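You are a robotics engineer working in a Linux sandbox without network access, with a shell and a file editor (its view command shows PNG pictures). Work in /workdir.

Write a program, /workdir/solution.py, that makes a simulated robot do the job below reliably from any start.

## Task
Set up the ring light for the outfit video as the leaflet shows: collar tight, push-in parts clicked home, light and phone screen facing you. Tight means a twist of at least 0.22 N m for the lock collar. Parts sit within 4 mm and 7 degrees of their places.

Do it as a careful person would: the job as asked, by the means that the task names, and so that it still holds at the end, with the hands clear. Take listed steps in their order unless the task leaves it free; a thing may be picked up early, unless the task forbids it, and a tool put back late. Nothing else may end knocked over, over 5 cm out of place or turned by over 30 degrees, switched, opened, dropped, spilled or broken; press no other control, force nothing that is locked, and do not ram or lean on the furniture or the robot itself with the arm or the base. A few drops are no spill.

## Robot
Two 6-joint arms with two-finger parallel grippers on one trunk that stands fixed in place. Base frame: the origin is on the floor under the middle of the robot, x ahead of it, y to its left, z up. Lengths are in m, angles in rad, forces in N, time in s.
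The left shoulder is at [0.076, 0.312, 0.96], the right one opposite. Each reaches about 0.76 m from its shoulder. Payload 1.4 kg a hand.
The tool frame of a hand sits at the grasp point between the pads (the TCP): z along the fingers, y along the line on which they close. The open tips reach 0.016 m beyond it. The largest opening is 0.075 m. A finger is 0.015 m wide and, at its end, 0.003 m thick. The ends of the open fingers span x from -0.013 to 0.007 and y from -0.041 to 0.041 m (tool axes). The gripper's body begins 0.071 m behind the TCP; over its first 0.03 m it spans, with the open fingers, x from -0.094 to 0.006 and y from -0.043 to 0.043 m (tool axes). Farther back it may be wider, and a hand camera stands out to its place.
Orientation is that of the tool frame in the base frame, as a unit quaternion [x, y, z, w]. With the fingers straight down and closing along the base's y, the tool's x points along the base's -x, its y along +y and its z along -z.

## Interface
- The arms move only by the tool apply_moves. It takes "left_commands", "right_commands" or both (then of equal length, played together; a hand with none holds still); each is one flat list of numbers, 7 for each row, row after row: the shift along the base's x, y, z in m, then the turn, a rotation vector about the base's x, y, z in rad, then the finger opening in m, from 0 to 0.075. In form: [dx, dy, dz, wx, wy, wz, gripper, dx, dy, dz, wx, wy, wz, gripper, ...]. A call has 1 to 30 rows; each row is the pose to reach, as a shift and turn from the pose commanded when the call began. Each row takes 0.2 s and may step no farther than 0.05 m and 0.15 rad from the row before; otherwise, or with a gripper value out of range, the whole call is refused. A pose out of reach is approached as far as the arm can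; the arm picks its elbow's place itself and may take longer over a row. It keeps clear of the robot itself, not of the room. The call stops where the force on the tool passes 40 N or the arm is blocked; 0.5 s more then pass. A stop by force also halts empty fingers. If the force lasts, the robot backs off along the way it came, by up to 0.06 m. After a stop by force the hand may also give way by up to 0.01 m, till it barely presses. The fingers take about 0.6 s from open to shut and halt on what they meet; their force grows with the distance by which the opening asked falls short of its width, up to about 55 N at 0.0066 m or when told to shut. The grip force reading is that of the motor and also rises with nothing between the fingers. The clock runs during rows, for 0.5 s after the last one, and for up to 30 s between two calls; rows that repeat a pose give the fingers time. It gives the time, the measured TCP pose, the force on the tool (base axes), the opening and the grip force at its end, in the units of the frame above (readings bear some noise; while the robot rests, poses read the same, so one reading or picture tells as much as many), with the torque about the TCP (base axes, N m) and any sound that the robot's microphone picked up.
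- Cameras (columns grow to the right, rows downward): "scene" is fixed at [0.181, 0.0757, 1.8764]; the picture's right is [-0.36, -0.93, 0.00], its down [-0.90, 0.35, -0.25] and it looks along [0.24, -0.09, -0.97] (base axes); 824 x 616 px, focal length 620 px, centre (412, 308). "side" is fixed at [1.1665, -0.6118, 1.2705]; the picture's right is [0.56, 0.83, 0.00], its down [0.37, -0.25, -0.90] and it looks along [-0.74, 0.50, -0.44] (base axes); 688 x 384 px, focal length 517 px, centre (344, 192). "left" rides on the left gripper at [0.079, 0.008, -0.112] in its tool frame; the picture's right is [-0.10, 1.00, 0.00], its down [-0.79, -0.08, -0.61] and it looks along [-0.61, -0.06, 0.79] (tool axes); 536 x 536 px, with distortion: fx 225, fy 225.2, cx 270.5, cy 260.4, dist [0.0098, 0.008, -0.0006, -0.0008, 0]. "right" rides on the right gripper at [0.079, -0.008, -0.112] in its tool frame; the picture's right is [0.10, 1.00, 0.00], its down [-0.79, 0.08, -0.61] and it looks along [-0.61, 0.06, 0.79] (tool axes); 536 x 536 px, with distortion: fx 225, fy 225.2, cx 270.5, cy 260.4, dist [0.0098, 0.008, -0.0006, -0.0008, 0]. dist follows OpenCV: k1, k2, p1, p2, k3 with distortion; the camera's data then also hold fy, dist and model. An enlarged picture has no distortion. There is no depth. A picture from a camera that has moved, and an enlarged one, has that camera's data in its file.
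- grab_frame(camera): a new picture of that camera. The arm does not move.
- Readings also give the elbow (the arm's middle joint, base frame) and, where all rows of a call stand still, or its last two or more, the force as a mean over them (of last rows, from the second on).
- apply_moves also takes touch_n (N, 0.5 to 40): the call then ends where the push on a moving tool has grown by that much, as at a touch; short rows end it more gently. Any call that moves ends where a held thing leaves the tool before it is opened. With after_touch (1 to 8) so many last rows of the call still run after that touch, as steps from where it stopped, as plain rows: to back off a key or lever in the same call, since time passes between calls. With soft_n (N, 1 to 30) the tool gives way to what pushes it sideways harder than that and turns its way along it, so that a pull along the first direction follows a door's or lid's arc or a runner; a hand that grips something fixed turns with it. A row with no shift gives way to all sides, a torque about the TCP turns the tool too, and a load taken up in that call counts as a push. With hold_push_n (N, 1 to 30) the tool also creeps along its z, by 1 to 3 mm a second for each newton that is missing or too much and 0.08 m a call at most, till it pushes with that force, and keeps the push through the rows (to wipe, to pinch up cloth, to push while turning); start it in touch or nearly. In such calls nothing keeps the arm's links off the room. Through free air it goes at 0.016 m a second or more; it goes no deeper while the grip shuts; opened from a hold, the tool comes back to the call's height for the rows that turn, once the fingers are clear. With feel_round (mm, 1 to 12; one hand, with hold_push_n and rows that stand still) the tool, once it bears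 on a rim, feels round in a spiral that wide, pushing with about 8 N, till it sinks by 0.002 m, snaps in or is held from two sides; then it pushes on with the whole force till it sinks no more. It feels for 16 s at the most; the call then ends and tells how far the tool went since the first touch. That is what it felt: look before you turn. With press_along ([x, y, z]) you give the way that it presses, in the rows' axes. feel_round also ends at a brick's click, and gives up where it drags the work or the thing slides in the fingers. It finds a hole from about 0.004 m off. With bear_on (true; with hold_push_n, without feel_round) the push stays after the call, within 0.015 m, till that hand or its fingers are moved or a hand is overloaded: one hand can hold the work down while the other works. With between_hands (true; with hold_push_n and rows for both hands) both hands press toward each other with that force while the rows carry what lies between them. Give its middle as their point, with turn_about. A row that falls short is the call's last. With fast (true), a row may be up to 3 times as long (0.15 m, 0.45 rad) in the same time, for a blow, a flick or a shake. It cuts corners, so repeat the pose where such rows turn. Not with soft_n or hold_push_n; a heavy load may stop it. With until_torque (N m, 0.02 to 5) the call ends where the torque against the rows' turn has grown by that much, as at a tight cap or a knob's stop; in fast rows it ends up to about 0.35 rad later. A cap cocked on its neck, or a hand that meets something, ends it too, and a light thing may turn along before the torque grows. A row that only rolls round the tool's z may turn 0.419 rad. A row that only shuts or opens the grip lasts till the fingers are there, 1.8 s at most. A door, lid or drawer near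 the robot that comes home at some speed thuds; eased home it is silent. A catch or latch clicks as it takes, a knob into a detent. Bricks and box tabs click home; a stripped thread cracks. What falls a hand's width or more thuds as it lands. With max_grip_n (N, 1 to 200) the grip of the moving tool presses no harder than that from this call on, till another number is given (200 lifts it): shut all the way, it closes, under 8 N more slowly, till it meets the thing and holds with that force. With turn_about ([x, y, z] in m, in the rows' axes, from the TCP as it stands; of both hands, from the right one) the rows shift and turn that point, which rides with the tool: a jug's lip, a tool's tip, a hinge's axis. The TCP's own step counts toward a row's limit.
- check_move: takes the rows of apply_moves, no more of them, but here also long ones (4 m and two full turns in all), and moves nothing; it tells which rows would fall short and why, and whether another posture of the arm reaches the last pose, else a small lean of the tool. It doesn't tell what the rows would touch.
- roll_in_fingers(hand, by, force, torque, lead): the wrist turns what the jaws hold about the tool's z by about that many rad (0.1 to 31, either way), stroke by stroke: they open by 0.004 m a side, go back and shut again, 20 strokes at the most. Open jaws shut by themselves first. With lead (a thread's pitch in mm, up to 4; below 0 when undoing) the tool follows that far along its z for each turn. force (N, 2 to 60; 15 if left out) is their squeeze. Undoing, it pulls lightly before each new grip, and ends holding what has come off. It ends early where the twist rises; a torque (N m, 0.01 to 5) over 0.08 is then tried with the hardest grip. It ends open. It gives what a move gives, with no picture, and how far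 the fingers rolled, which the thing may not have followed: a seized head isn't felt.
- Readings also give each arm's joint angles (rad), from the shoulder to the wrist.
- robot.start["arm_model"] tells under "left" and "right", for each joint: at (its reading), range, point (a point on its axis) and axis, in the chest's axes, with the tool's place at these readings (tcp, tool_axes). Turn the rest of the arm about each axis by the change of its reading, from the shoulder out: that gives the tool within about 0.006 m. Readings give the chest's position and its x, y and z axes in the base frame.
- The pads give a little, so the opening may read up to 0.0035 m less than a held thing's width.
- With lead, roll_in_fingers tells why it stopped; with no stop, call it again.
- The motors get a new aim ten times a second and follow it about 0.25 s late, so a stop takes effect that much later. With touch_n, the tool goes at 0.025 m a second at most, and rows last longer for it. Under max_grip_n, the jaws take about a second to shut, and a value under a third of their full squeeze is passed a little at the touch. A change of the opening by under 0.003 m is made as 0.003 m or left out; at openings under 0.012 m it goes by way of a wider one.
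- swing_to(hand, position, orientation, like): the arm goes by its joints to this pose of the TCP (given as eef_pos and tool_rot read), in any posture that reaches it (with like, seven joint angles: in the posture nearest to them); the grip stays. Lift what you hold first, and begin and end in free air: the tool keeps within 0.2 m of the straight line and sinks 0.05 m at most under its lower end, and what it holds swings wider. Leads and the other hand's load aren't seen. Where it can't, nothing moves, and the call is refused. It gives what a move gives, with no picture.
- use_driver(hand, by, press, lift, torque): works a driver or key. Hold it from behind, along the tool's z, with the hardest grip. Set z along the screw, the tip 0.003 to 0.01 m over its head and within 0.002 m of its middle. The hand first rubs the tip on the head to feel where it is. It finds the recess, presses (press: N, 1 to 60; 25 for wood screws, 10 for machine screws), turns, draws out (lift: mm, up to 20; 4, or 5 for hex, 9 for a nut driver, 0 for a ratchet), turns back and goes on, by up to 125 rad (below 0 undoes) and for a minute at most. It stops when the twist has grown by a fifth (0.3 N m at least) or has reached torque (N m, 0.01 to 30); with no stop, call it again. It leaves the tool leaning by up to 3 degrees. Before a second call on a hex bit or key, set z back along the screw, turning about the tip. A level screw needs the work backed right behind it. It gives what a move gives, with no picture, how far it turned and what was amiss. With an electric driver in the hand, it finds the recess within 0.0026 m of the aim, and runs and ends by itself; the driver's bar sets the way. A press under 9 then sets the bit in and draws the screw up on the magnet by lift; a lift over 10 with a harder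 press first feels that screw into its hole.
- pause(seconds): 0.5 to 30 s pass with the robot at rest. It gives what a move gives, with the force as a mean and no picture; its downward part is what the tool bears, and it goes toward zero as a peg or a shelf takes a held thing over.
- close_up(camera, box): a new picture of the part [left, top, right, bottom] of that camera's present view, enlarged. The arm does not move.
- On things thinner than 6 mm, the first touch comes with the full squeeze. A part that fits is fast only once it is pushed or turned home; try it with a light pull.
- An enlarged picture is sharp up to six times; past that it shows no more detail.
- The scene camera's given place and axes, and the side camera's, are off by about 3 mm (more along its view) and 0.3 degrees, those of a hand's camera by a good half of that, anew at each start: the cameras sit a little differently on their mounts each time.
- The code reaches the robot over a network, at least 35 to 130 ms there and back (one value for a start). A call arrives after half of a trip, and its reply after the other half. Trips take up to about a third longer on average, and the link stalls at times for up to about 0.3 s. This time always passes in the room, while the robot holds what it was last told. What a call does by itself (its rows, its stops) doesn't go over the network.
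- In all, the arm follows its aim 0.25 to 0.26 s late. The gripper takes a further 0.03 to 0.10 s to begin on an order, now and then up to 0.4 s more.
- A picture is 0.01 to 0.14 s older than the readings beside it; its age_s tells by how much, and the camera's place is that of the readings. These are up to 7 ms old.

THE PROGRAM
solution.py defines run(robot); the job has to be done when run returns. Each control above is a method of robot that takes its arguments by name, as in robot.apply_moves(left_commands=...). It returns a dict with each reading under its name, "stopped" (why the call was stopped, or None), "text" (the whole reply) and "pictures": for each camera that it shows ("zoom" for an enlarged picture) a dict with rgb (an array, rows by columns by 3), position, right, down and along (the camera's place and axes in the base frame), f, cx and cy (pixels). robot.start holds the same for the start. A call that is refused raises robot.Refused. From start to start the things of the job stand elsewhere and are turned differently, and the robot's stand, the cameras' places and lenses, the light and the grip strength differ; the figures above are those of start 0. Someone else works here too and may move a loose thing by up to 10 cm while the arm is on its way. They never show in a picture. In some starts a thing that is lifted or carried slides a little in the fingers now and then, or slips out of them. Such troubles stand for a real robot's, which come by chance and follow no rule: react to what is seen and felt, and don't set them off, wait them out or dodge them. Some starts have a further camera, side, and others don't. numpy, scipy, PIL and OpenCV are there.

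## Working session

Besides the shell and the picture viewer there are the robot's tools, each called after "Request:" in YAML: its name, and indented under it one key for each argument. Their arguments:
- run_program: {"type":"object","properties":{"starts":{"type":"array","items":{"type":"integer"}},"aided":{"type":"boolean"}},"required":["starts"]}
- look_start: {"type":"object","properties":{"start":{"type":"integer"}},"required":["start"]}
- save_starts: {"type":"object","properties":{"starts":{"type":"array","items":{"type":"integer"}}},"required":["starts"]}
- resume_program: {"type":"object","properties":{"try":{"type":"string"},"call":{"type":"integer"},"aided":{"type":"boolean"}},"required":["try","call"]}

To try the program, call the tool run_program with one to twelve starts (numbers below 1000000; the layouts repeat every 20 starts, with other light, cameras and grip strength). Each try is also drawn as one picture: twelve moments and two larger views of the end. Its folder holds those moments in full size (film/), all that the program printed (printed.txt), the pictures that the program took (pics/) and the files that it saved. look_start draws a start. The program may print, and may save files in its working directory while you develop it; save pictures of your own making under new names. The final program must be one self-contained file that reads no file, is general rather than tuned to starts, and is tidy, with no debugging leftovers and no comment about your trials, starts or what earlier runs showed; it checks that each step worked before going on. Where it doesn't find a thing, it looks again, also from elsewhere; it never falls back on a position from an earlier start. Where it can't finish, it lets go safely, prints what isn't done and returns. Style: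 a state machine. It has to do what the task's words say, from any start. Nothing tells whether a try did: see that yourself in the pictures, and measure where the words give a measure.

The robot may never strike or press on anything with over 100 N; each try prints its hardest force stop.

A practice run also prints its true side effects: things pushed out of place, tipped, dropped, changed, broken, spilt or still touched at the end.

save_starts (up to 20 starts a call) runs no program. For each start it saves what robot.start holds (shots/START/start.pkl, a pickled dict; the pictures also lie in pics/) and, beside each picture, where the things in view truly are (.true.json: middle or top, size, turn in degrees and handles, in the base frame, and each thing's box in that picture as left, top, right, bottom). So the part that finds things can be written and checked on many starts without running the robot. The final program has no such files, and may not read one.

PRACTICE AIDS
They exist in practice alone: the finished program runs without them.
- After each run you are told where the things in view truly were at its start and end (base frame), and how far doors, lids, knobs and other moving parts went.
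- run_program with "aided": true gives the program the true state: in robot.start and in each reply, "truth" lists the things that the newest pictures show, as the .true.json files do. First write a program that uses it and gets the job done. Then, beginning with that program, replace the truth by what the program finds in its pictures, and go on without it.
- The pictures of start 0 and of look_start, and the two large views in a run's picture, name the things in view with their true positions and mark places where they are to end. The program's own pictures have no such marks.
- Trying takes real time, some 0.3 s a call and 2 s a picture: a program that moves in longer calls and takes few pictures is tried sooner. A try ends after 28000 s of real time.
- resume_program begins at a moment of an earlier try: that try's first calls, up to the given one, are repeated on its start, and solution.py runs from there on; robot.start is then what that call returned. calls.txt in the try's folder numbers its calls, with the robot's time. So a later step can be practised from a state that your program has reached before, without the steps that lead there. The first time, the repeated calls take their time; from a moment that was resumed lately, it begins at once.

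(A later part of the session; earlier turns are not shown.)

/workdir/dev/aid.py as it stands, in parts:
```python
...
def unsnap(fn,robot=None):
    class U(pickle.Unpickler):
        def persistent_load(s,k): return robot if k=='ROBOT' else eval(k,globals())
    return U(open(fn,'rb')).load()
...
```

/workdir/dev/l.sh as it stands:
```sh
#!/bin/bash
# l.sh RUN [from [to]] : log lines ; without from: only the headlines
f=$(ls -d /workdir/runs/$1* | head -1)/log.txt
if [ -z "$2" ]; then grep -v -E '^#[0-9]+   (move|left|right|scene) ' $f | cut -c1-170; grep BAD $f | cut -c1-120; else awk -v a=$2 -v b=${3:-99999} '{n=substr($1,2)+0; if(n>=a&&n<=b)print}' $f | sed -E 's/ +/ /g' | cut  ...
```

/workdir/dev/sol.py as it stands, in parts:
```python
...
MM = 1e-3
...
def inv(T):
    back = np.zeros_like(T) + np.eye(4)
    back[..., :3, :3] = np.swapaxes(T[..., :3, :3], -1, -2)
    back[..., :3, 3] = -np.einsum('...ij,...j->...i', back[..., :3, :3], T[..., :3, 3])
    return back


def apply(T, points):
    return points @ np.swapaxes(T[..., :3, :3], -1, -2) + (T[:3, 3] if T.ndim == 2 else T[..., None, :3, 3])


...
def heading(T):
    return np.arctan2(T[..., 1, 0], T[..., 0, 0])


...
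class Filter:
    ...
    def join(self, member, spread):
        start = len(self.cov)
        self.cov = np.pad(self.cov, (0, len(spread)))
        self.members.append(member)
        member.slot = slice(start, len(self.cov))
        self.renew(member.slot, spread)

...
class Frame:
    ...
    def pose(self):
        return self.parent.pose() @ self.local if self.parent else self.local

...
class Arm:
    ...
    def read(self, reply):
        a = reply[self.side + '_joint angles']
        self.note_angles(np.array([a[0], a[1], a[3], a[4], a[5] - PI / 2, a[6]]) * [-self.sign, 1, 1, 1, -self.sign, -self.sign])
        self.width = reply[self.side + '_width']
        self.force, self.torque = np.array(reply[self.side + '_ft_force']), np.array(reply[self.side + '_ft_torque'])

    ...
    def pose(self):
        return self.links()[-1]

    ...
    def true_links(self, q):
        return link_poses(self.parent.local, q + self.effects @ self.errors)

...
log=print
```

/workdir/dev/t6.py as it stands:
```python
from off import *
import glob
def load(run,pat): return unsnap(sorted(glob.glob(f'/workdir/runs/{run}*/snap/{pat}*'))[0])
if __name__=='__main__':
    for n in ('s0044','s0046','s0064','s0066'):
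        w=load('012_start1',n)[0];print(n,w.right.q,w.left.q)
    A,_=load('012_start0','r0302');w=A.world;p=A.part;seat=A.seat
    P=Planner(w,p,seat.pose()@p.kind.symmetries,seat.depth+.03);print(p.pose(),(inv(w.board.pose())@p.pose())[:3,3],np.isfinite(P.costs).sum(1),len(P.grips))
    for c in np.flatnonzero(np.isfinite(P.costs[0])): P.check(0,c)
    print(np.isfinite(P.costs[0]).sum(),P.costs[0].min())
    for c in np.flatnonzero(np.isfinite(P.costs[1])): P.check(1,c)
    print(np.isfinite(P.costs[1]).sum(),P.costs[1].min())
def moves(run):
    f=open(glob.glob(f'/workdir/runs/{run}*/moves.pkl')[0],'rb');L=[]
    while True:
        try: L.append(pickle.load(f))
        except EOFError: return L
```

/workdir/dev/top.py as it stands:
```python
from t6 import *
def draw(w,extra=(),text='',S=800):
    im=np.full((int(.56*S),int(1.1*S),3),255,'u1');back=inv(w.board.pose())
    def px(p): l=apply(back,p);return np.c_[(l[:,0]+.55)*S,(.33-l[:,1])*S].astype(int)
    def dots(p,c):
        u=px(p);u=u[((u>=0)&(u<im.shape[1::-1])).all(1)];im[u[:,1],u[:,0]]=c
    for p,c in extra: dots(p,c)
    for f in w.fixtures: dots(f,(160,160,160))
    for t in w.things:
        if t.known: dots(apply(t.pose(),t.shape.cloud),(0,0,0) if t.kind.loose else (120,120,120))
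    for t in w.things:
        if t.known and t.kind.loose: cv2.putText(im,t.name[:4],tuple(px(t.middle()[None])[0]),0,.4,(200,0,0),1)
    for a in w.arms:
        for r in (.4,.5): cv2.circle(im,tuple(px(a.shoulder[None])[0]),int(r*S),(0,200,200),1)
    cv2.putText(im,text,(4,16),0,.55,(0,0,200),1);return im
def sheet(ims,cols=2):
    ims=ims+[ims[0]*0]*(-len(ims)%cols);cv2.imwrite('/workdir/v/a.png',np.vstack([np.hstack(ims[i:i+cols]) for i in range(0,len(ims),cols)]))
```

View /workdir/v/a.jpg

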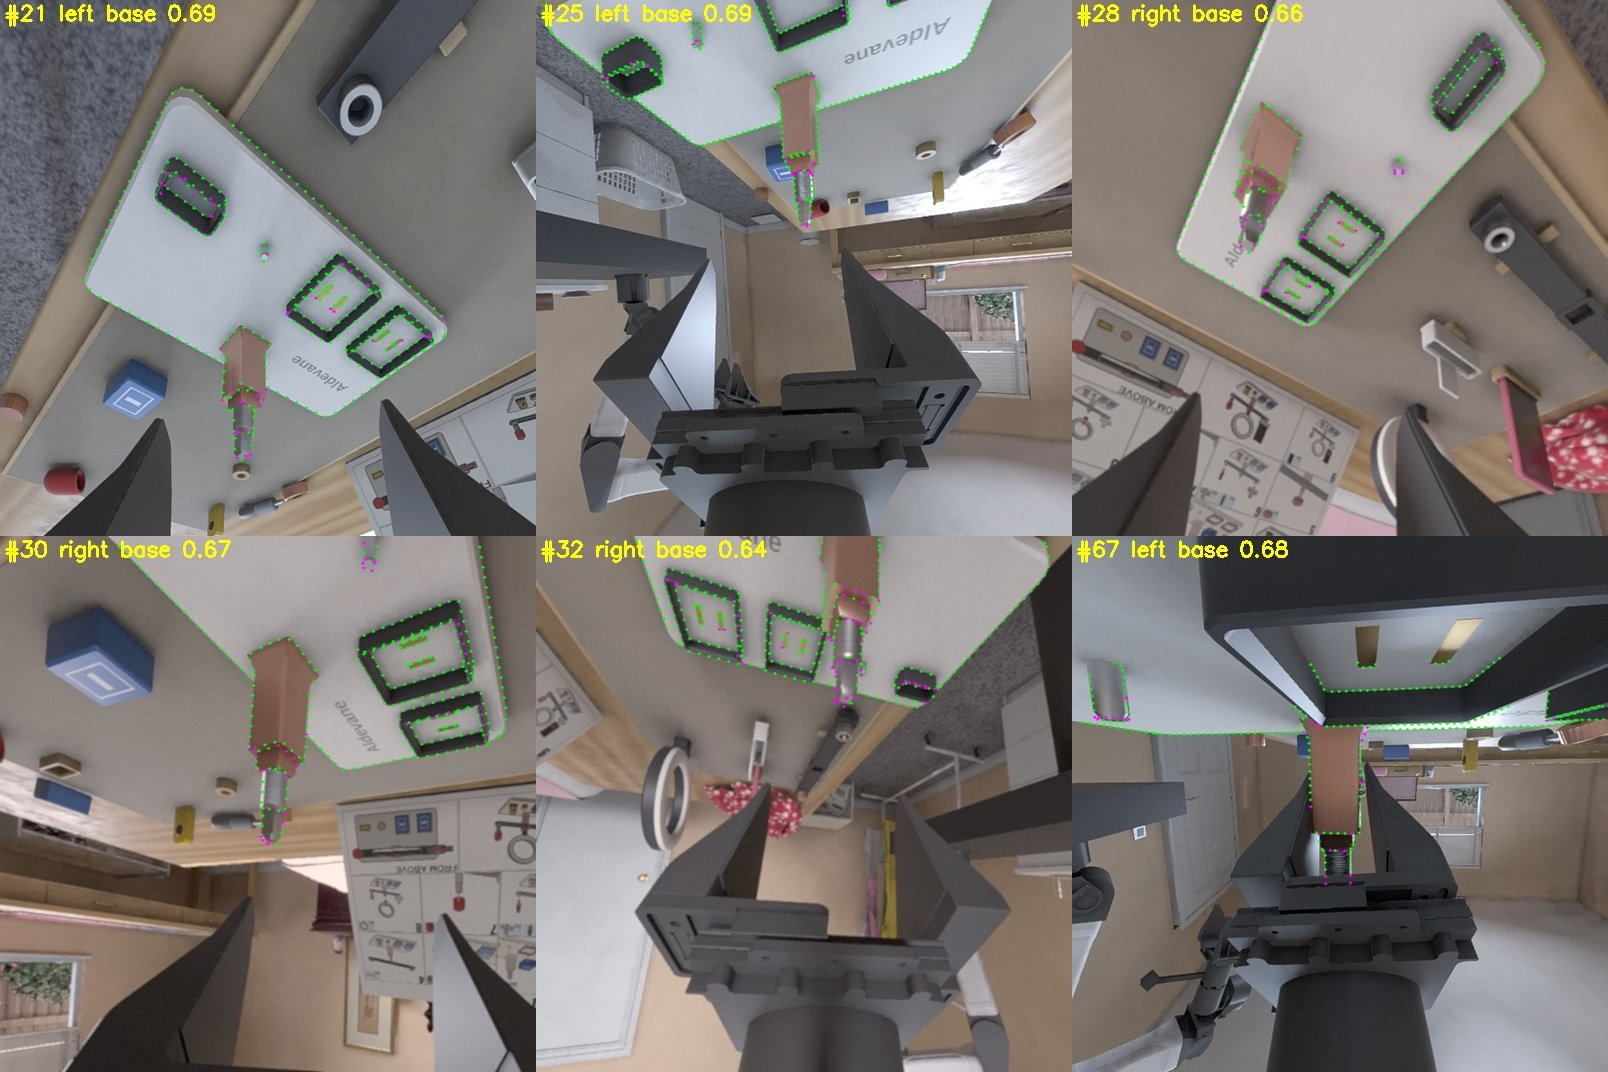

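```bash
cd /workdir/dev; cat > /tmp/s.py <<'EOF'
from top import *
import glob,re,os
FEET=np.array([(x,y,0) for x in(-115,115) for y in(-60,60)])*MM
for run in [f'/workdir/runs/{r}' for r in sys.argv[1:]]:
    L=open(run+'/log.txt').read().split('\n');M={}
    f=open(run+'/moves.pkl','rb')
    while True:
        try: m=pickle.load(f);M[m[0]]=m
        except EOFError: break
    snaps=sorted(int(os.path.basename(p)[1:5]) for p in glob.glob(run+'/snap/s*_base.pkl'));out=[]
    drags=[int(l.split()[0][1:]) for l in L if ' drag slide' in l]
    for n in drags:
        later=[k for k in snaps if k>n];nxt=[d for d in drags if d>n]
        k=[k for k in later if nxt and k>nxt[0]][:1] if nxt and not any(l.startswith('#%d '%j) and 'let_go' in l for l in L for j in range(n,nxt[0])) else None
        if k:
            w,t,*_=unsnap(run+'/snap/s%04d_base.pkl'%k[0]);a=t.parent;T=a.true_links(M[n][7])[-1]@t.local
        else:
            for k in later:
                w,t,c,*_=unsnap(run+'/snap/s%04d_base.pkl'%k)
                if not t.parent and c.name=='scene': break
            T=t.pose()
        P=inv(w.board.pose())@T;y=apply(P,FEET)[:,1]*1e3
        stop=any(l.startswith('#%d SAYS'%(n-1)) and 'stopped' in l for l in L)
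        miss=[re.findall(r'-?\d+\.?\d*',l.split('miss')[1].split(']')[0])[-1] for l in L if 'SLIDE miss' in l and n<int(l.split()[0][1:])<=n+1]
        out.append('%s%.0f°(%.0f,%.0f)m%s'%('' if k is None or isinstance(k,list) else '',np.degrees(heading(P)),y.min(),y.max(),'STOP' if stop else '%.0f'%abs(float(miss[0])/10) if miss else '?')+(' ' if isinstance(k,list) else ' | '))
    print(run[-11:],''.join(out))
EOF
./py /tmp/s.py 039_start42 039_start53 039_start47 039_start52 040_start62 040_start41 040_start56 040_start59 2>&1 | cut -c1-900; ./l.sh 011_start1 38 50 2>/dev/null | cut -c1-170 | head -20
```

```text
039_start42 178°(-50,77)m2 170°(-80,79)m17 156°(-112,93)mSTOP | 151°(-116,102)mSTOP | 135°(-128,118)m? 134°(-137,112)m25 126°(-145,112)mSTOP | 125°(-139,118)m8 104°(-127,125)m21 76°(-136,116)m31 | 70°(-135,123)m8 58°(-133,126)m34 | 39°(-123,116)m25 | 36°(-123,110)m14 26°(-106,102)m34 | 23°(-118,83)m13 6°(-101,44)mSTOP | 2°(-115,14)m4 -2°(-136,-9)m3 -2°(-145,-18)m3 -2°(-139,-11)m3 | 
039_start53 98°(-121,124)m2 84°(-121,120)m26 56°(-103,155)mSTOP | 55°(-121,136)m7 43°(-122,122)m25 22°(-107,90)m27 | 18°(-116,71)m4 9°(-117,36)m15 0°(-127,-6)m0 | 
039_start47 111°(-139,119)m3 103°(-126,125)m36 | 96°(-117,125)m28 79°(-120,129)m47 | 71°(-128,128)m? 62°(-134,126)m? | 54°(-128,128)m26 28°(-115,99)m27 | 23°(-113,88)m21 9°(-120,34)m16 2°(-135,-6)m4 0°(-133,-11)m1 | 
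039_start52 83°(-129,113)m10 66°(-131,128)m28 46°(-128,121)m33 | 39°(-123,116)m24 30°(-121,99)m42 | 20°(-111,82)m9 9°(-118,37)m16 -0°(-131,-10)m1 | 
Traceback (most recent call last):
  File "/tmp/s.py", line 16, in <module>
    w,t,*_=unsnap(run+'/snap/s%04d_base.pkl'%k[0]);a=t.parent;T=a.true_links(M[n][7])[-1]@t.local
                                                                ^^^^^^^^^^^^
AttributeError: 'NoneType' object has no attribute 'true_links'
#38 move right 4 line grip at [ 458. -220. 819.] short [-0.9 0.8 -3.2] 0.3deg F [-2. -1. 1.] w46.9
#39 right base ok q0.67 s0 n555 moved [-0.7 -0.2 -1.2] 0.1deg err [1. 0. 0.7] cpu0.4
#40 move right 6 line grip at [ 460. -222. 794.] short [ 0.3 1.2 -0.1] 0.4deg F [-2. 0. 1.] w46.9
#41 move right 2 settle grip at [ 461. -221. 794.] short [ 0. -1.6 0. ] 0.3deg F [-6. -2. 1.] w46.9
#43 move right 8 slide place_base at [ 467. -180. 797.] short [-13. 6.4 -3.5] 2.4deg F [-1. -1. -6.] w28.6 push [0. 0. 6.]
#44 right base ok q0.68 s0 n487 moved [ 2.4 0.1 -0.6] 3.4deg err [-0.6 2.4 0.9] cpu0.5
#44 SLIDE miss [ -7.85 -12.55 19.08] tilt [ 0.01 -0.01 1. ] z 0.7304039667736762
#45 move right 7 slide place_base at [ 487. -160. 801.] short [-16.6 -1.1 -7. ] 3.8deg F [ 4. -0. -4.] w31.3 push [0. 0. 6.]
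#46 right base ok q0.68 s5 n440 moved [ 5.7 3.7 -3.1] 11.2deg err [-0.8 2.1 2.2] cpu0.5
#46 SLIDE miss [ 8.68 -14.84 210.67] tilt [ 0. -0.01 1. ] z 0.730674617846352
#47 SAYS ['stopped in row 7 (right hand): the held thing left the tool; the commanded pose is now the measured one']
#47 move right 7 slide place_base at [ 493. -134. 805.] short [-13.7 -8. -11.1] 5.4deg F [-0. 0. -1.] w0.0 push [0. 0. 6.]
#48 move right 3 slide place_base at [ 495. -135. 798.] short [-1.1 -2.2 -3.8] 0.8deg F [-3. -0. 2.] w0.0
#50 move right 8 line let_go at [ 484. -141. 849.] short [ 1.2 -0. 4.3] 0.7deg F [ 0. 1. -2.] w18.0
```

```bash
cd /workdir; wc -l src/*; cat src/i_slide.py; cat dev/build.py
```

```text
   167 src/a_math.py
   367 src/b_shapes.py
   344 src/c_world.py
   219 src/d_arm.py
   250 src/e_scene.py
   206 src/f_plan.py
   284 src/g_find.py
   293 src/h_work.py
   199 src/i_slide.py
    89 src/j_screw.py
   254 src/k_job.py
  2672 total
# ---------------------------------------------------------------------------------------------------------------------
# The base is too heavy to lift, so it is slid and turned by its post. Its places are (x, y, yaw) on the board.

PLATE = np.array([.13, .075])
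SWEEP_ROOM = .016
WORK_ROOM = .022
RIM = .155
SLIDE_FRICTION = 9.
FRICTION_RADIUS = .1
SWING_TOLLS = {.06: 0., .03: 3.}


def on_board(world, places):
    return world.board.pose() @ shift(places * [1, 1, 0]) @ turn(2, places[..., 2])


def board_place(world, T):
    local = inv(world.board.pose()) @ T
    return np.r_[local[:2, 3], heading(local)]


def stretch(way):
    """How far a change of place takes the plate's rim."""
    return norm(way[..., :2]) + FRICTION_RADIUS * abs(way[..., 2])


def course_through(*places, spacing=.012):
    legs = [np.linspace(a, b, int(stretch(b - a) / spacing) + 2)[1:] for a, b in zip(places, places[1:]) if stretch(b - a) > MM]
    return np.concatenate([[places[0]], *legs])


def swing(pivot, yaw, radius):
    """Places that bring the plate round to the front about a point near its front edge, so that the post is pulled, not wrung."""
    yaws = np.linspace(yaw, 0, int(abs(yaw) / .22) + 2)
    return np.c_[pivot[:2] + radius * np.c_[-np.sin(yaws), np.cos(yaws)], yaws]


def plate_gaps(places, points):
    """Distances of points on the board from the plate, at each of its places."""
    away = points[:, :2] - places[:, None, :2]
    c, s = np.cos(places[:, 2:]), np.sin(places[:, 2:])
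    local = np.stack([c * away[..., 0] + s * away[..., 1], c * away[..., 1] - s * away[..., 0]], -1)
    return norm((abs(local) - PLATE + .012).clip(0)) - .012


def overhang(places):
    """How far the plate's corners pass the board's raised rim."""
    return max((abs(places[:, 1]) + abs(np.c_[np.sin(places[:, 2]), np.cos(places[:, 2])]) @ PLATE).max() - RIM, 0)


def swept_points(world, course):
    """Points over all the floor that the plate passes on its course."""
    x, y = np.meshgrid(np.linspace(-1, 1, 24), np.linspace(-1, 1, 16))
    plate = np.c_[np.c_[x.ravel(), y.ravel()] * (PLATE + SWEEP_ROOM), np.full(x.size, .012)]
    return apply(on_board(world, course[::-2]), plate).reshape(-1, 3)


def working_cost(world, places):
    """How awkward the arms will find a base that stands at these places."""
    T = on_board(world, places)
    post, socket = (apply(T, np.array([[x, POST[1], 0]]) * MM)[:, 0, :2] for x in (0, -SOCKET))
    reaches = np.c_[norm(post - world.right.shoulder[:2]) - .45, norm(socket - world.left.shoulder[:2]) - .52,
                    norm(post - world.left.shoulder[:2]) - .61].clip(0)
    return reaches @ [25, 15, 25] + reaches ** 2 @ [250, 100, 250]


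def slide_plan(world, base):
    """The cheapest course that brings the base round to the front and within easy reach, and the things in its way."""
    start, back = board_place(world, base.pose()), inv(world.board.pose())
    others = [thing for thing in world.things if thing.known and thing is not base and not thing.rides_on(base)]
    outlines = []
    for thing in others:
        points = apply(back @ thing.pose(), thing.shape.cloud)
        points = points[points[:, 2] > .003]
        outlines.append(points[np.unique(np.round(points[:, :2] / .008), axis=0, return_index=True)[1]])
    points, firsts = np.concatenate(outlines), np.cumsum([0] + [len(outline) for outline in outlines[:-1]])
    prices = np.array([{CROSSBAR: 4.}.get(thing.kind, 1.5 if thing.kind.loose else 1e3) + 3 * thing.moves for thing in others])
    leeway = plate_gaps(start[None], points)[0] - .003

    def met(places, room):
        return np.logical_or.reduceat((plate_gaps(places, points) < np.minimum(room, leeway)).any(0), firsts)

    def swept(*places):
        return met(course_through(*places, spacing=.025), SWEEP_ROOM)

    def grid(xs, ys):
        return np.array([(x, y, 0) for x in xs for y in ys]) * MM

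    goals = np.r_[grid(range(10, 200, 15), range(-78, 50, 15)), [np.clip(start * [1, 1, 0], [0, -.095, 0], [.2, .06, 0])]]
    crowding = np.logical_or.reduceat(plate_gaps(goals, points) < WORK_ROOM * (goals != goals[-1]).any(1)[:, None] * .3
                                      + WORK_ROOM * .7, firsts, 1)
    goal_costs = working_cost(world, goals)
    likely = np.argsort(goal_costs + crowding @ prices)[:40]
    pivots = list(grid(range(-25, 141, 25), range(-85, 16, 20))) if abs(start[2]) > .15 else []
    turns, offers = [], []
    for radius, yaw in itertools.product(SWING_TOLLS, (start[2], start[2] - np.sign(start[2]) * 2 * PI)):
        for pivot in [start - swing(ORIGIN, yaw, radius)[0], *pivots] if abs(yaw) < 4 else []:
            places = np.r_[[np.r_[start[:2], yaw]], swing(pivot, yaw, radius)]
            before = swept(*places)
            toll = abs(yaw) * (SWING_TOLLS[radius] + .2 * working_cost(world, places[1:]).mean() + 60 * overhang(places[1:]))
            toll += 2 * stretch(np.diff(places, axis=0)).sum()
            if before @ prices < 1e3:
                offers += [(toll + 2 * stretch(goals[k] - places[-1]) + goal_costs[k], before | crowding[k], len(turns), goals[k])
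                           for k in likely]
                turns.append(places)

    @lru_cache(None)
    def parking_cost(bar, n):
        """The crossbar is so long that a turn has to leave it a place to lie."""
        keep_out = swept_points(world, course_through(*turns[n]))
        return 2 * min(free_places(world, bar, [bar.kind.lying(bar.pose())], (0, PI / 2), 1, keep_out)[1], default=20)

    best = np.inf, None, None
    for cost, hit, n, goal in sorted(offers, key=lambda offer: offer[0] + offer[1] @ prices):
        if cost + hit @ prices >= best[0]:
            break
        hit = hit | swept(turns[n][-1], goal)
        cost += hit @ prices + sum(parking_cost(thing, n) for thing in itertools.compress(others, hit) if thing.kind is CROSSBAR)
        best = min(best, (cost, hit, (*turns[n], goal)), key=lambda offer: offer[0])
    if best[0] > 1e3:
        raise Setback('the base is hemmed in')
    return course_through(*best[2]), list(itertools.compress(others, best[1]))


def teeters(world, thing):
    """Whether a thing lies so near the table's edge and so askew that a jolt to the board might tip it off."""
    T = thing.pose()
    return not thing.parent and not thing.moves and board_place(world, shift(thing.middle()))[1] < -.14 and T[2, :3] @ thing.kind.lying(T) < .99


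def slide_grip(world, base, course):
    """The arm and grip that take the base farthest along its course, and how many places of it they cover."""
    grips, widths, costs, _ = base.kind.grips
    spanning = (costs == 0) & (-.78 < grips[:, 2, 2]) & (grips[:, 2, 2] < -.3)
    grips, widths = grips[spanning] @ shift(.006 * UP), widths[spanning]
    tools = on_board(world, course)[:, None] @ grips
    cloud, offers = world.obstacles(without=[thing for thing in world.things if thing is base or thing.rides_on(base)]), []
    for arm in world.arms:
        strains = strain(arm.solve(tools))
        strains[0] = np.maximum(strains[0], strain(arm.solve(backed(tools[0], STAND_OFF))))
        covered = np.logical_and.accumulate(strains < 4.5)
        for k in np.flatnonzero(covered[1]):
            count = covered[:, k].sum()
            cost = strains[:count, k].mean() + world.snag_costs(tools[0, k]) - count - 8 * (count == len(course))
            offers.append((cost, arm, k, count))
    found = []
    for cost, arm, k, count in sorted(offers, key=lambda offer: offer[0]):
        if found and cost > min(offer[0] for offer in found):
            break

        def clear(T, opening=widths[k]):
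            return world.gap(arm.body(arm.true_links(arm.solve(T)), opening), cloud) > .012

        if clear(backed(tools[0, k], STAND_OFF), OPEN):
            cut = next((n for n in range(count) if not clear(tools[n, k])), count)
            while cut > 1 and not (np.isfinite(strain(arm.solve(backed(tools[cut - 1, k], STAND_OFF))))
                                   and clear(backed(tools[cut - 1, k], STAND_OFF), OPEN)):
                cut -= 1
            if cut > 1:
                found.append((cost + count - cut + 8 * (cut < count == len(course)), Leg(arm, grips[k], widths[k]), cut))
    if not found:
        raise Setback('no grip can slide the base')
    return min(found, key=lambda offer: offer[0])[1:]


def drag(hands, base, leg, places, lag):
    """Drag the gripped base through a few places, leading it by its friction and its lag. Returns whether it went freely."""
    world, arm = hands.world, leg.arm
    ways = np.diff(places, axis=0)[[*range(len(places) - 1), -1]]
    aims = on_board(world, np.r_[places[1:], places[-1:]] + np.outer(np.linspace(0, 1, len(places) + 1)[1:] ** .5, lag))
    pushes = [wrench(world.board.pose()[:3, :2] @ way[:2], T[:3, 3], way[2] * FRICTION_RADIUS * UP)
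              for T, way in zip(aims, unit(ways * [1, 1, FRICTION_RADIUS]) * SLIDE_FRICTION)]
    path = arm.solve(aims @ leg.grip)
    free = np.isfinite(strain(path)).all() and not arm.follow(path, pushes=pushes, free=False)
    base.loosen([4, 4, 4], [3, 3, 8], about=arm.pose()[:3, 3])
    hands.check_hold(arm)
    return free


def slide(hands, base, leg, course):
    """Take the base along the course, a stretch at a time, for as long as it follows the hand."""
    world, arm = hands.world, leg.arm
    hands.grip(base, leg)
    parts, lag = np.array_split(np.arange(1, len(course)), -(-len(course) // 5)), np.zeros(3)
    for part in parts + [parts[-1][-1:]] * 2:
        if not drag(hands, base, leg, course[part[0] - 1:part[-1] + 1], lag):
            break
        miss = course[part[-1]] - board_place(world, base.pose())
        miss[2] = (miss[2] + PI) % (2 * PI) - PI
        slipped = abs(arm.width - arm.held_width) > .0035 or (arm.pose() - base.pose() @ leg.grip)[2, 3] > .009
        log('SLIDE miss', miss * 1e3, 'tilt', base.pose()[:3, 2], 'z', base.pose()[2, 3], slipped)
        arrived = part[-1] == len(course) - 1 and norm(miss[:2]) < .008 and abs(miss[2]) < .03
        if arrived or slipped or norm(miss[:2]) > .025 or abs(miss[2]) > .3:
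            break
        lag = (lag + .7 * miss).clip([-.02, -.02, -.12], [.02, .02, .12])
    hands.let_go(arm)
    base.put(on_board(world, board_place(world, base.pose())), [6, 6, .7], [.4, .4, 3])
    if not world.look(arm.camera, base):
        raise Setback('the base is not where it was slid to')
"""join src/*.py -> dev/sol.py ; with an argument also write solution.py (final, or src + aid + dev/<name>.py); build.py xN RUN CALL: resume from that snapshot"""
import glob,sys
t='\n\n'.join(open(f).read() for f in sorted(glob.glob('/workdir/src/*.py')))
open('/workdir/dev/sol.py','w').write(t+'\nlog=print\n')
if len(sys.argv)>1:
    if sys.argv[1]=='final': open('/workdir/solution.py','w').write(''.join(l for l in t.splitlines(True) if not l.lstrip().startswith('log(')))
    else:
        strip=lambda s:''.join(l for l in s.splitlines(True) if not l.startswith(('from sol import','from aid import')))
        res=None
        if len(sys.argv)>3: res=(glob.glob(f'/workdir/runs/{sys.argv[2]}*/snap/r{int(sys.argv[3]):04d}*')[0],int(sys.argv[3]));print(res)
        open('/workdir/solution.py','w').write(t+'\n\n'+strip(open('/workdir/dev/aid.py').read())+f'\n\nRESUME={res!r}\n'+strip(open(f'/workdir/dev/{sys.argv[1]}.py').read()))
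```

```bash
cd /workdir; cat src/k_job.py
```

```text
# ---------------------------------------------------------------------------------------------------------------------
# The job, as a state machine: each state does its piece of work and returns the next state

QUARTERS = np.arange(8) * PI / 4
MOST_SETBACKS = 8
MOST_STATES = 250
MOST_PRESSES = 3
PARTS = {'base': BASE, 'ring light': RING, 'phone': PHONE, 'cradle': CRADLE, 'crossbar': CROSSBAR, 'battery': BATTERY,
         'second battery': BATTERY, 'remote': REMOTE, 'collar': COLLAR, 'knob': KNOB, 'windshield': WINDSHIELD,
         'microphone': MICROPHONE}


class Assembly:
    def __init__(self, robot):
        self.world = world = World(robot)
        self.hands = Hands(world)
        self.parts = parts = {name: world.add(name, kind) for name, kind in PARTS.items()}
        self.base = base = parts['base']
        self.seats = {
            parts['battery']: Seat(base, (*BAYS[0][:2], 17), .008),
            parts['second battery']: Seat(base, (*BAYS[1][:2], 17), .008),
            parts['remote']: Seat(base, (*DOCK[:2], 16), .0146, False),
            parts['knob']: Seat(base, (*PIN[:2], 16), .011),
            parts['crossbar']: Seat(base, (*POST[:2], 74.5), .0545, False),
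            parts['collar']: Seat(base, (*POST[:2], 96), .033, False),
            parts['cradle']: Seat(parts['crossbar'], (-SOCKET, 0, 12), .014),
            parts['microphone']: Seat(parts['crossbar'], (SOCKET, 0, 12), .014),
            parts['windshield']: Seat(parts['microphone'], (0, 0, 46), .032),
            parts['ring light']: Seat(base, (*POST[:2], 111.5), .0175),
            parts['phone']: Seat(parts['cradle'], (0, 0, 17.6), .0228, False, .007, True)}
        self.done, self.doubts = set(), []
        self.stowed = self.calibrated = self.base_placed = self.clicked = False
        self.leg, self.setbacks, self.presses = None, 0, 0

    @property
    def part(self):
        """The next part in the leaflet's order."""
        return next((part for part in self.seats if part not in self.done), None)

    @property
    def seat(self):
        return self.seats[self.part]

    def run(self):
        state, trouble = self.survey, 'it takes too many steps'
        for _ in range(MOST_STATES):
            try:
                state = state()
            except (Setback, self.world.robot.Refused) as setback:
                state, trouble = self.recover, setback
                self.setbacks += 1
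                print(f'Setback: {trouble}.')
            if state is None or self.setbacks > MOST_SETBACKS:
                break
        if state:
            self.give_up(trouble)

    def survey(self):
        """With the arms out of the way, find all that isn't where it was last seen."""
        world = self.world
        if not self.stowed:
            self.stowed = True
            world.stow()
        for arm in world.arms:
            world.park(arm)
        if not world.board.known:
            find_room(world)
        for part in self.parts.values():
            if part.known and not part.parent and world.misses(part, 3):
                part.known = False
        if not self.base.known:
            self.base_placed = False
        seek(world, world.scene, self.parts.values())
        if self.base.known and not self.calibrated:
            self.hands.calibrate(self.base)
            self.calibrated = True
        return self.choose if all(part.known for part in self.parts.values()) else self.search

    def search(self):
        """Look for what is missing with the hands' cameras, from one spot over the table after another."""
        world = self.world
        for spot in SEARCH_SPOTS:
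            point = apply(world.board.pose(), np.array(spot))
            arm = world.visit(point, .3, lambda ways, _: 4 * ways[:, 2])
            if arm and not seek(world, arm.camera, self.parts.values()):
                return self.survey
        raise Setback('no camera finds the ' + ', '.join(name for name, part in self.parts.items() if not part.known))

    def choose(self):
        world = self.world
        if any(arm.held for arm in world.arms):
            return self.carry_on
        if something_moved(world, [part for part in self.parts.values() if not part.parent]):
            return self.survey
        if not self.base_placed:
            return self.place_base
        if not self.part:
            return self.review
        return self.inspect if self.part.parent else self.fetch

    def place_base(self):
        """One step toward having the base face front within easy reach: clear its way, or slide it."""
        world, base = self.world, self.base
        course, in_the_way = slide_plan(world, base)
        if norm(course[0, :2] - course[-1, :2]) < .02 and abs(course[0, 2]) < .06 and not in_the_way:
            self.base_placed = True
        elif in_the_way or teeters(world, self.parts['crossbar']):
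            self.set_aside((in_the_way or [self.parts['crossbar']])[0], swept_points(world, course))
        else:
            leg, count = slide_grip(world, base, course)
            slide(self.hands, base, leg, course[:count])
            for thing in world.things:
                if thing.known and not thing.parent and thing not in (base, world.leaflet):
                    thing.loosen([4, 4, 0], [0, 0, .4])
            world.park(leg.arm)
            look_at_board(world, world.scene)
            return self.survey
        return self.choose

    def plan_leg(self, thing, goals, *terms):
        """The next leg of a thing's way to one of the goals, or None if a neighbour that hindered it was moved instead."""
        world, plans = self.world, []
        tries = [{}] + [{'makeshift': True}] * (thing.kind.loose and thing.kind is not CROSSBAR)
        tries += [{**tries[-1], 'without': other} for other in self.parts.values()
                  if other.kind.loose and other not in (thing, self.base) and not other.parent and other.moves < 2 and thing.near(other)]
        for options in tries:
            planner = Planner(world, thing, goals, *terms, **options)
            price = planner.solve(lambda: free_places(world, thing, thing.kind.rests, QUARTERS, 3))
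            plans.append((price + (RELAY_COST + 3) * ('without' in options), planner, options.get('without')))
            if not planner.awkward():
                break
        _, planner, neighbour = min(plans, key=lambda plan: plan[0])
        if neighbour:
            return self.set_aside(neighbour, apply(thing.pose() @ planner.leg().grip, hand_hulls(OPEN).cloud))
        return planner.leg()

    def set_aside(self, thing, keep_out):
        world = self.world
        thing.moves += 1
        examine(world, thing)
        places, costs = free_places(world, thing, [thing.kind.lying(thing.pose())], np.arange(24) * PI / 12, 2, keep_out)
        leg = self.plan_leg(thing, places, LIFT, costs)
        if leg:
            self.hands.relay(thing, leg, places[leg.goal] if leg.stopover is None else leg.stopover)

    def seating(self):
        """The goals and terms for planning the present part's way into its seat."""
        return self.seat.pose() @ self.part.kind.symmetries, self.seat.depth + .03, 0., True

    def fetch(self):
        """Take the part up: for its seat, or to set it down where a better grip can be had."""
        part = self.part
        if part.kind.loose:
            examine(self.world, part)
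        leg = self.plan_leg(part, *self.seating())
        if leg and leg.stopover is None:
            self.hands.take(part, leg)
            self.leg = leg
            return self.insert
        if leg:
            self.hands.relay(part, leg, leg.stopover)
        return self.choose

    def carry_on(self):
        """A part is still in hand after a setback: try its seat again, or else put it down."""
        thing = next(arm.held for arm in self.world.arms if arm.held)
        if thing is self.part and self.base_placed and (self.setbacks % 2 or not thing.kind.loose):
            planner = Planner(self.world, thing, *self.seating())
            if np.isfinite(planner.solve()):
                self.leg = planner.leg()
                return self.insert
        self.hands.put_away(thing)
        return self.choose

    def insert(self):
        part, seat, arm = self.part, self.seat, self.leg.arm
        self.clicked, self.presses = self.hands.insert(arm, seat, part.kind.symmetries[self.leg.goal]), 0
        self.hands.let_go(arm, seat)
        return self.inspect

    def inspect(self):
        """See whether the part sits in its seat, and whether it is home."""
        world, part, seat = self.world, self.part, self.seat
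        arm = self.leg.arm
        seen = not arm.parked() and part in world.look(arm.camera, seat.host, part) or self.hands.second_look(part, seat.host)
        height = self.hands.height_over(part, seat)
        log('SEATED', part.name, seen, self.clicked, (inv(seat.host.pose()) @ part.pose())[:3, 3] * 1e3, 'tilt %.1f' % np.degrees(seat.offsets(part)[2]))
        if not seen or not (self.clicked or seat.holds(part)):
            part.hang_on(None)
            part.known = seen
            raise Setback(f'the {part.name} is not in its seat')
        if part.kind is COLLAR:
            return self.screw
        if not self.clicked and (seat.clicks or height > seat.slack) or seat.backrest and seat.lean(part) < -.05:
            if self.presses < MOST_PRESSES:
                return self.press
            self.doubts.append(f'the {part.name} ' + ('did not click' if seat.clicks else 'does not sit well'))
        return self.tick_off

    def press(self):
        self.clicked, self.leg = self.hands.press(self.part, self.seat)
        self.presses += 1
        log('PRESSED', self.clicked)
        return self.inspect

    def screw(self):
        screw_down(self.world, self.part)
        return self.tick_off

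    def tick_off(self):
        self.done.add(self.part)
        self.setbacks, self.world.snags = 0, []
        return self.choose

    def recover(self):
        """Get both hands clear of the work, keeping hold of what they still have, and look again."""
        for arm in self.world.arms:
            if not arm.parked():
                self.world.snags.append(arm.pose())
            if self.part and arm.held is self.part and self.seat.holds(self.part):
                self.clicked = self.world.clicked
                self.hands.let_go(arm, self.seat)
            self.hands.get_clear(arm)
        return self.survey

    def review(self):
        """With the hands clear, make sure that nothing has come off and that the stand faces front."""
        world = self.world
        for arm in world.arms:
            world.park(arm)
        chart = Chart(world, world.scene)
        for part in self.seats:
            if world.misses(part, 1) and not self.hands.second_look(part, part.parent):
                if not find(world, world.scene, part, chart.spots(part)) or part.parent:
                    self.doubts.append(f'the {part.name} is not to be seen')
                    part.known = True
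                else:
                    self.done.discard(part)
                    raise Setback(f'the {part.name} has come off')
        for arm in world.arms:
            world.park(arm)
        print('The stand is set up' + (', but ' + ' and '.join(self.doubts) if self.doubts else '') + '.')

    def give_up(self, trouble):
        """Put down what is held, draw the hands back and tell what is left."""
        for arm in self.world.arms:
            for step in (self.hands.get_clear, lambda arm: arm.held and self.hands.put_away(arm.held), self.world.park):
                with contextlib.suppress(Setback, self.world.robot.Refused):
                    step(arm)
        print(f'Stopped, as {trouble}. Not done:', ', '.join(part.name for part in self.seats if part not in self.done))


def run(robot):
    Assembly(robot).run()
```

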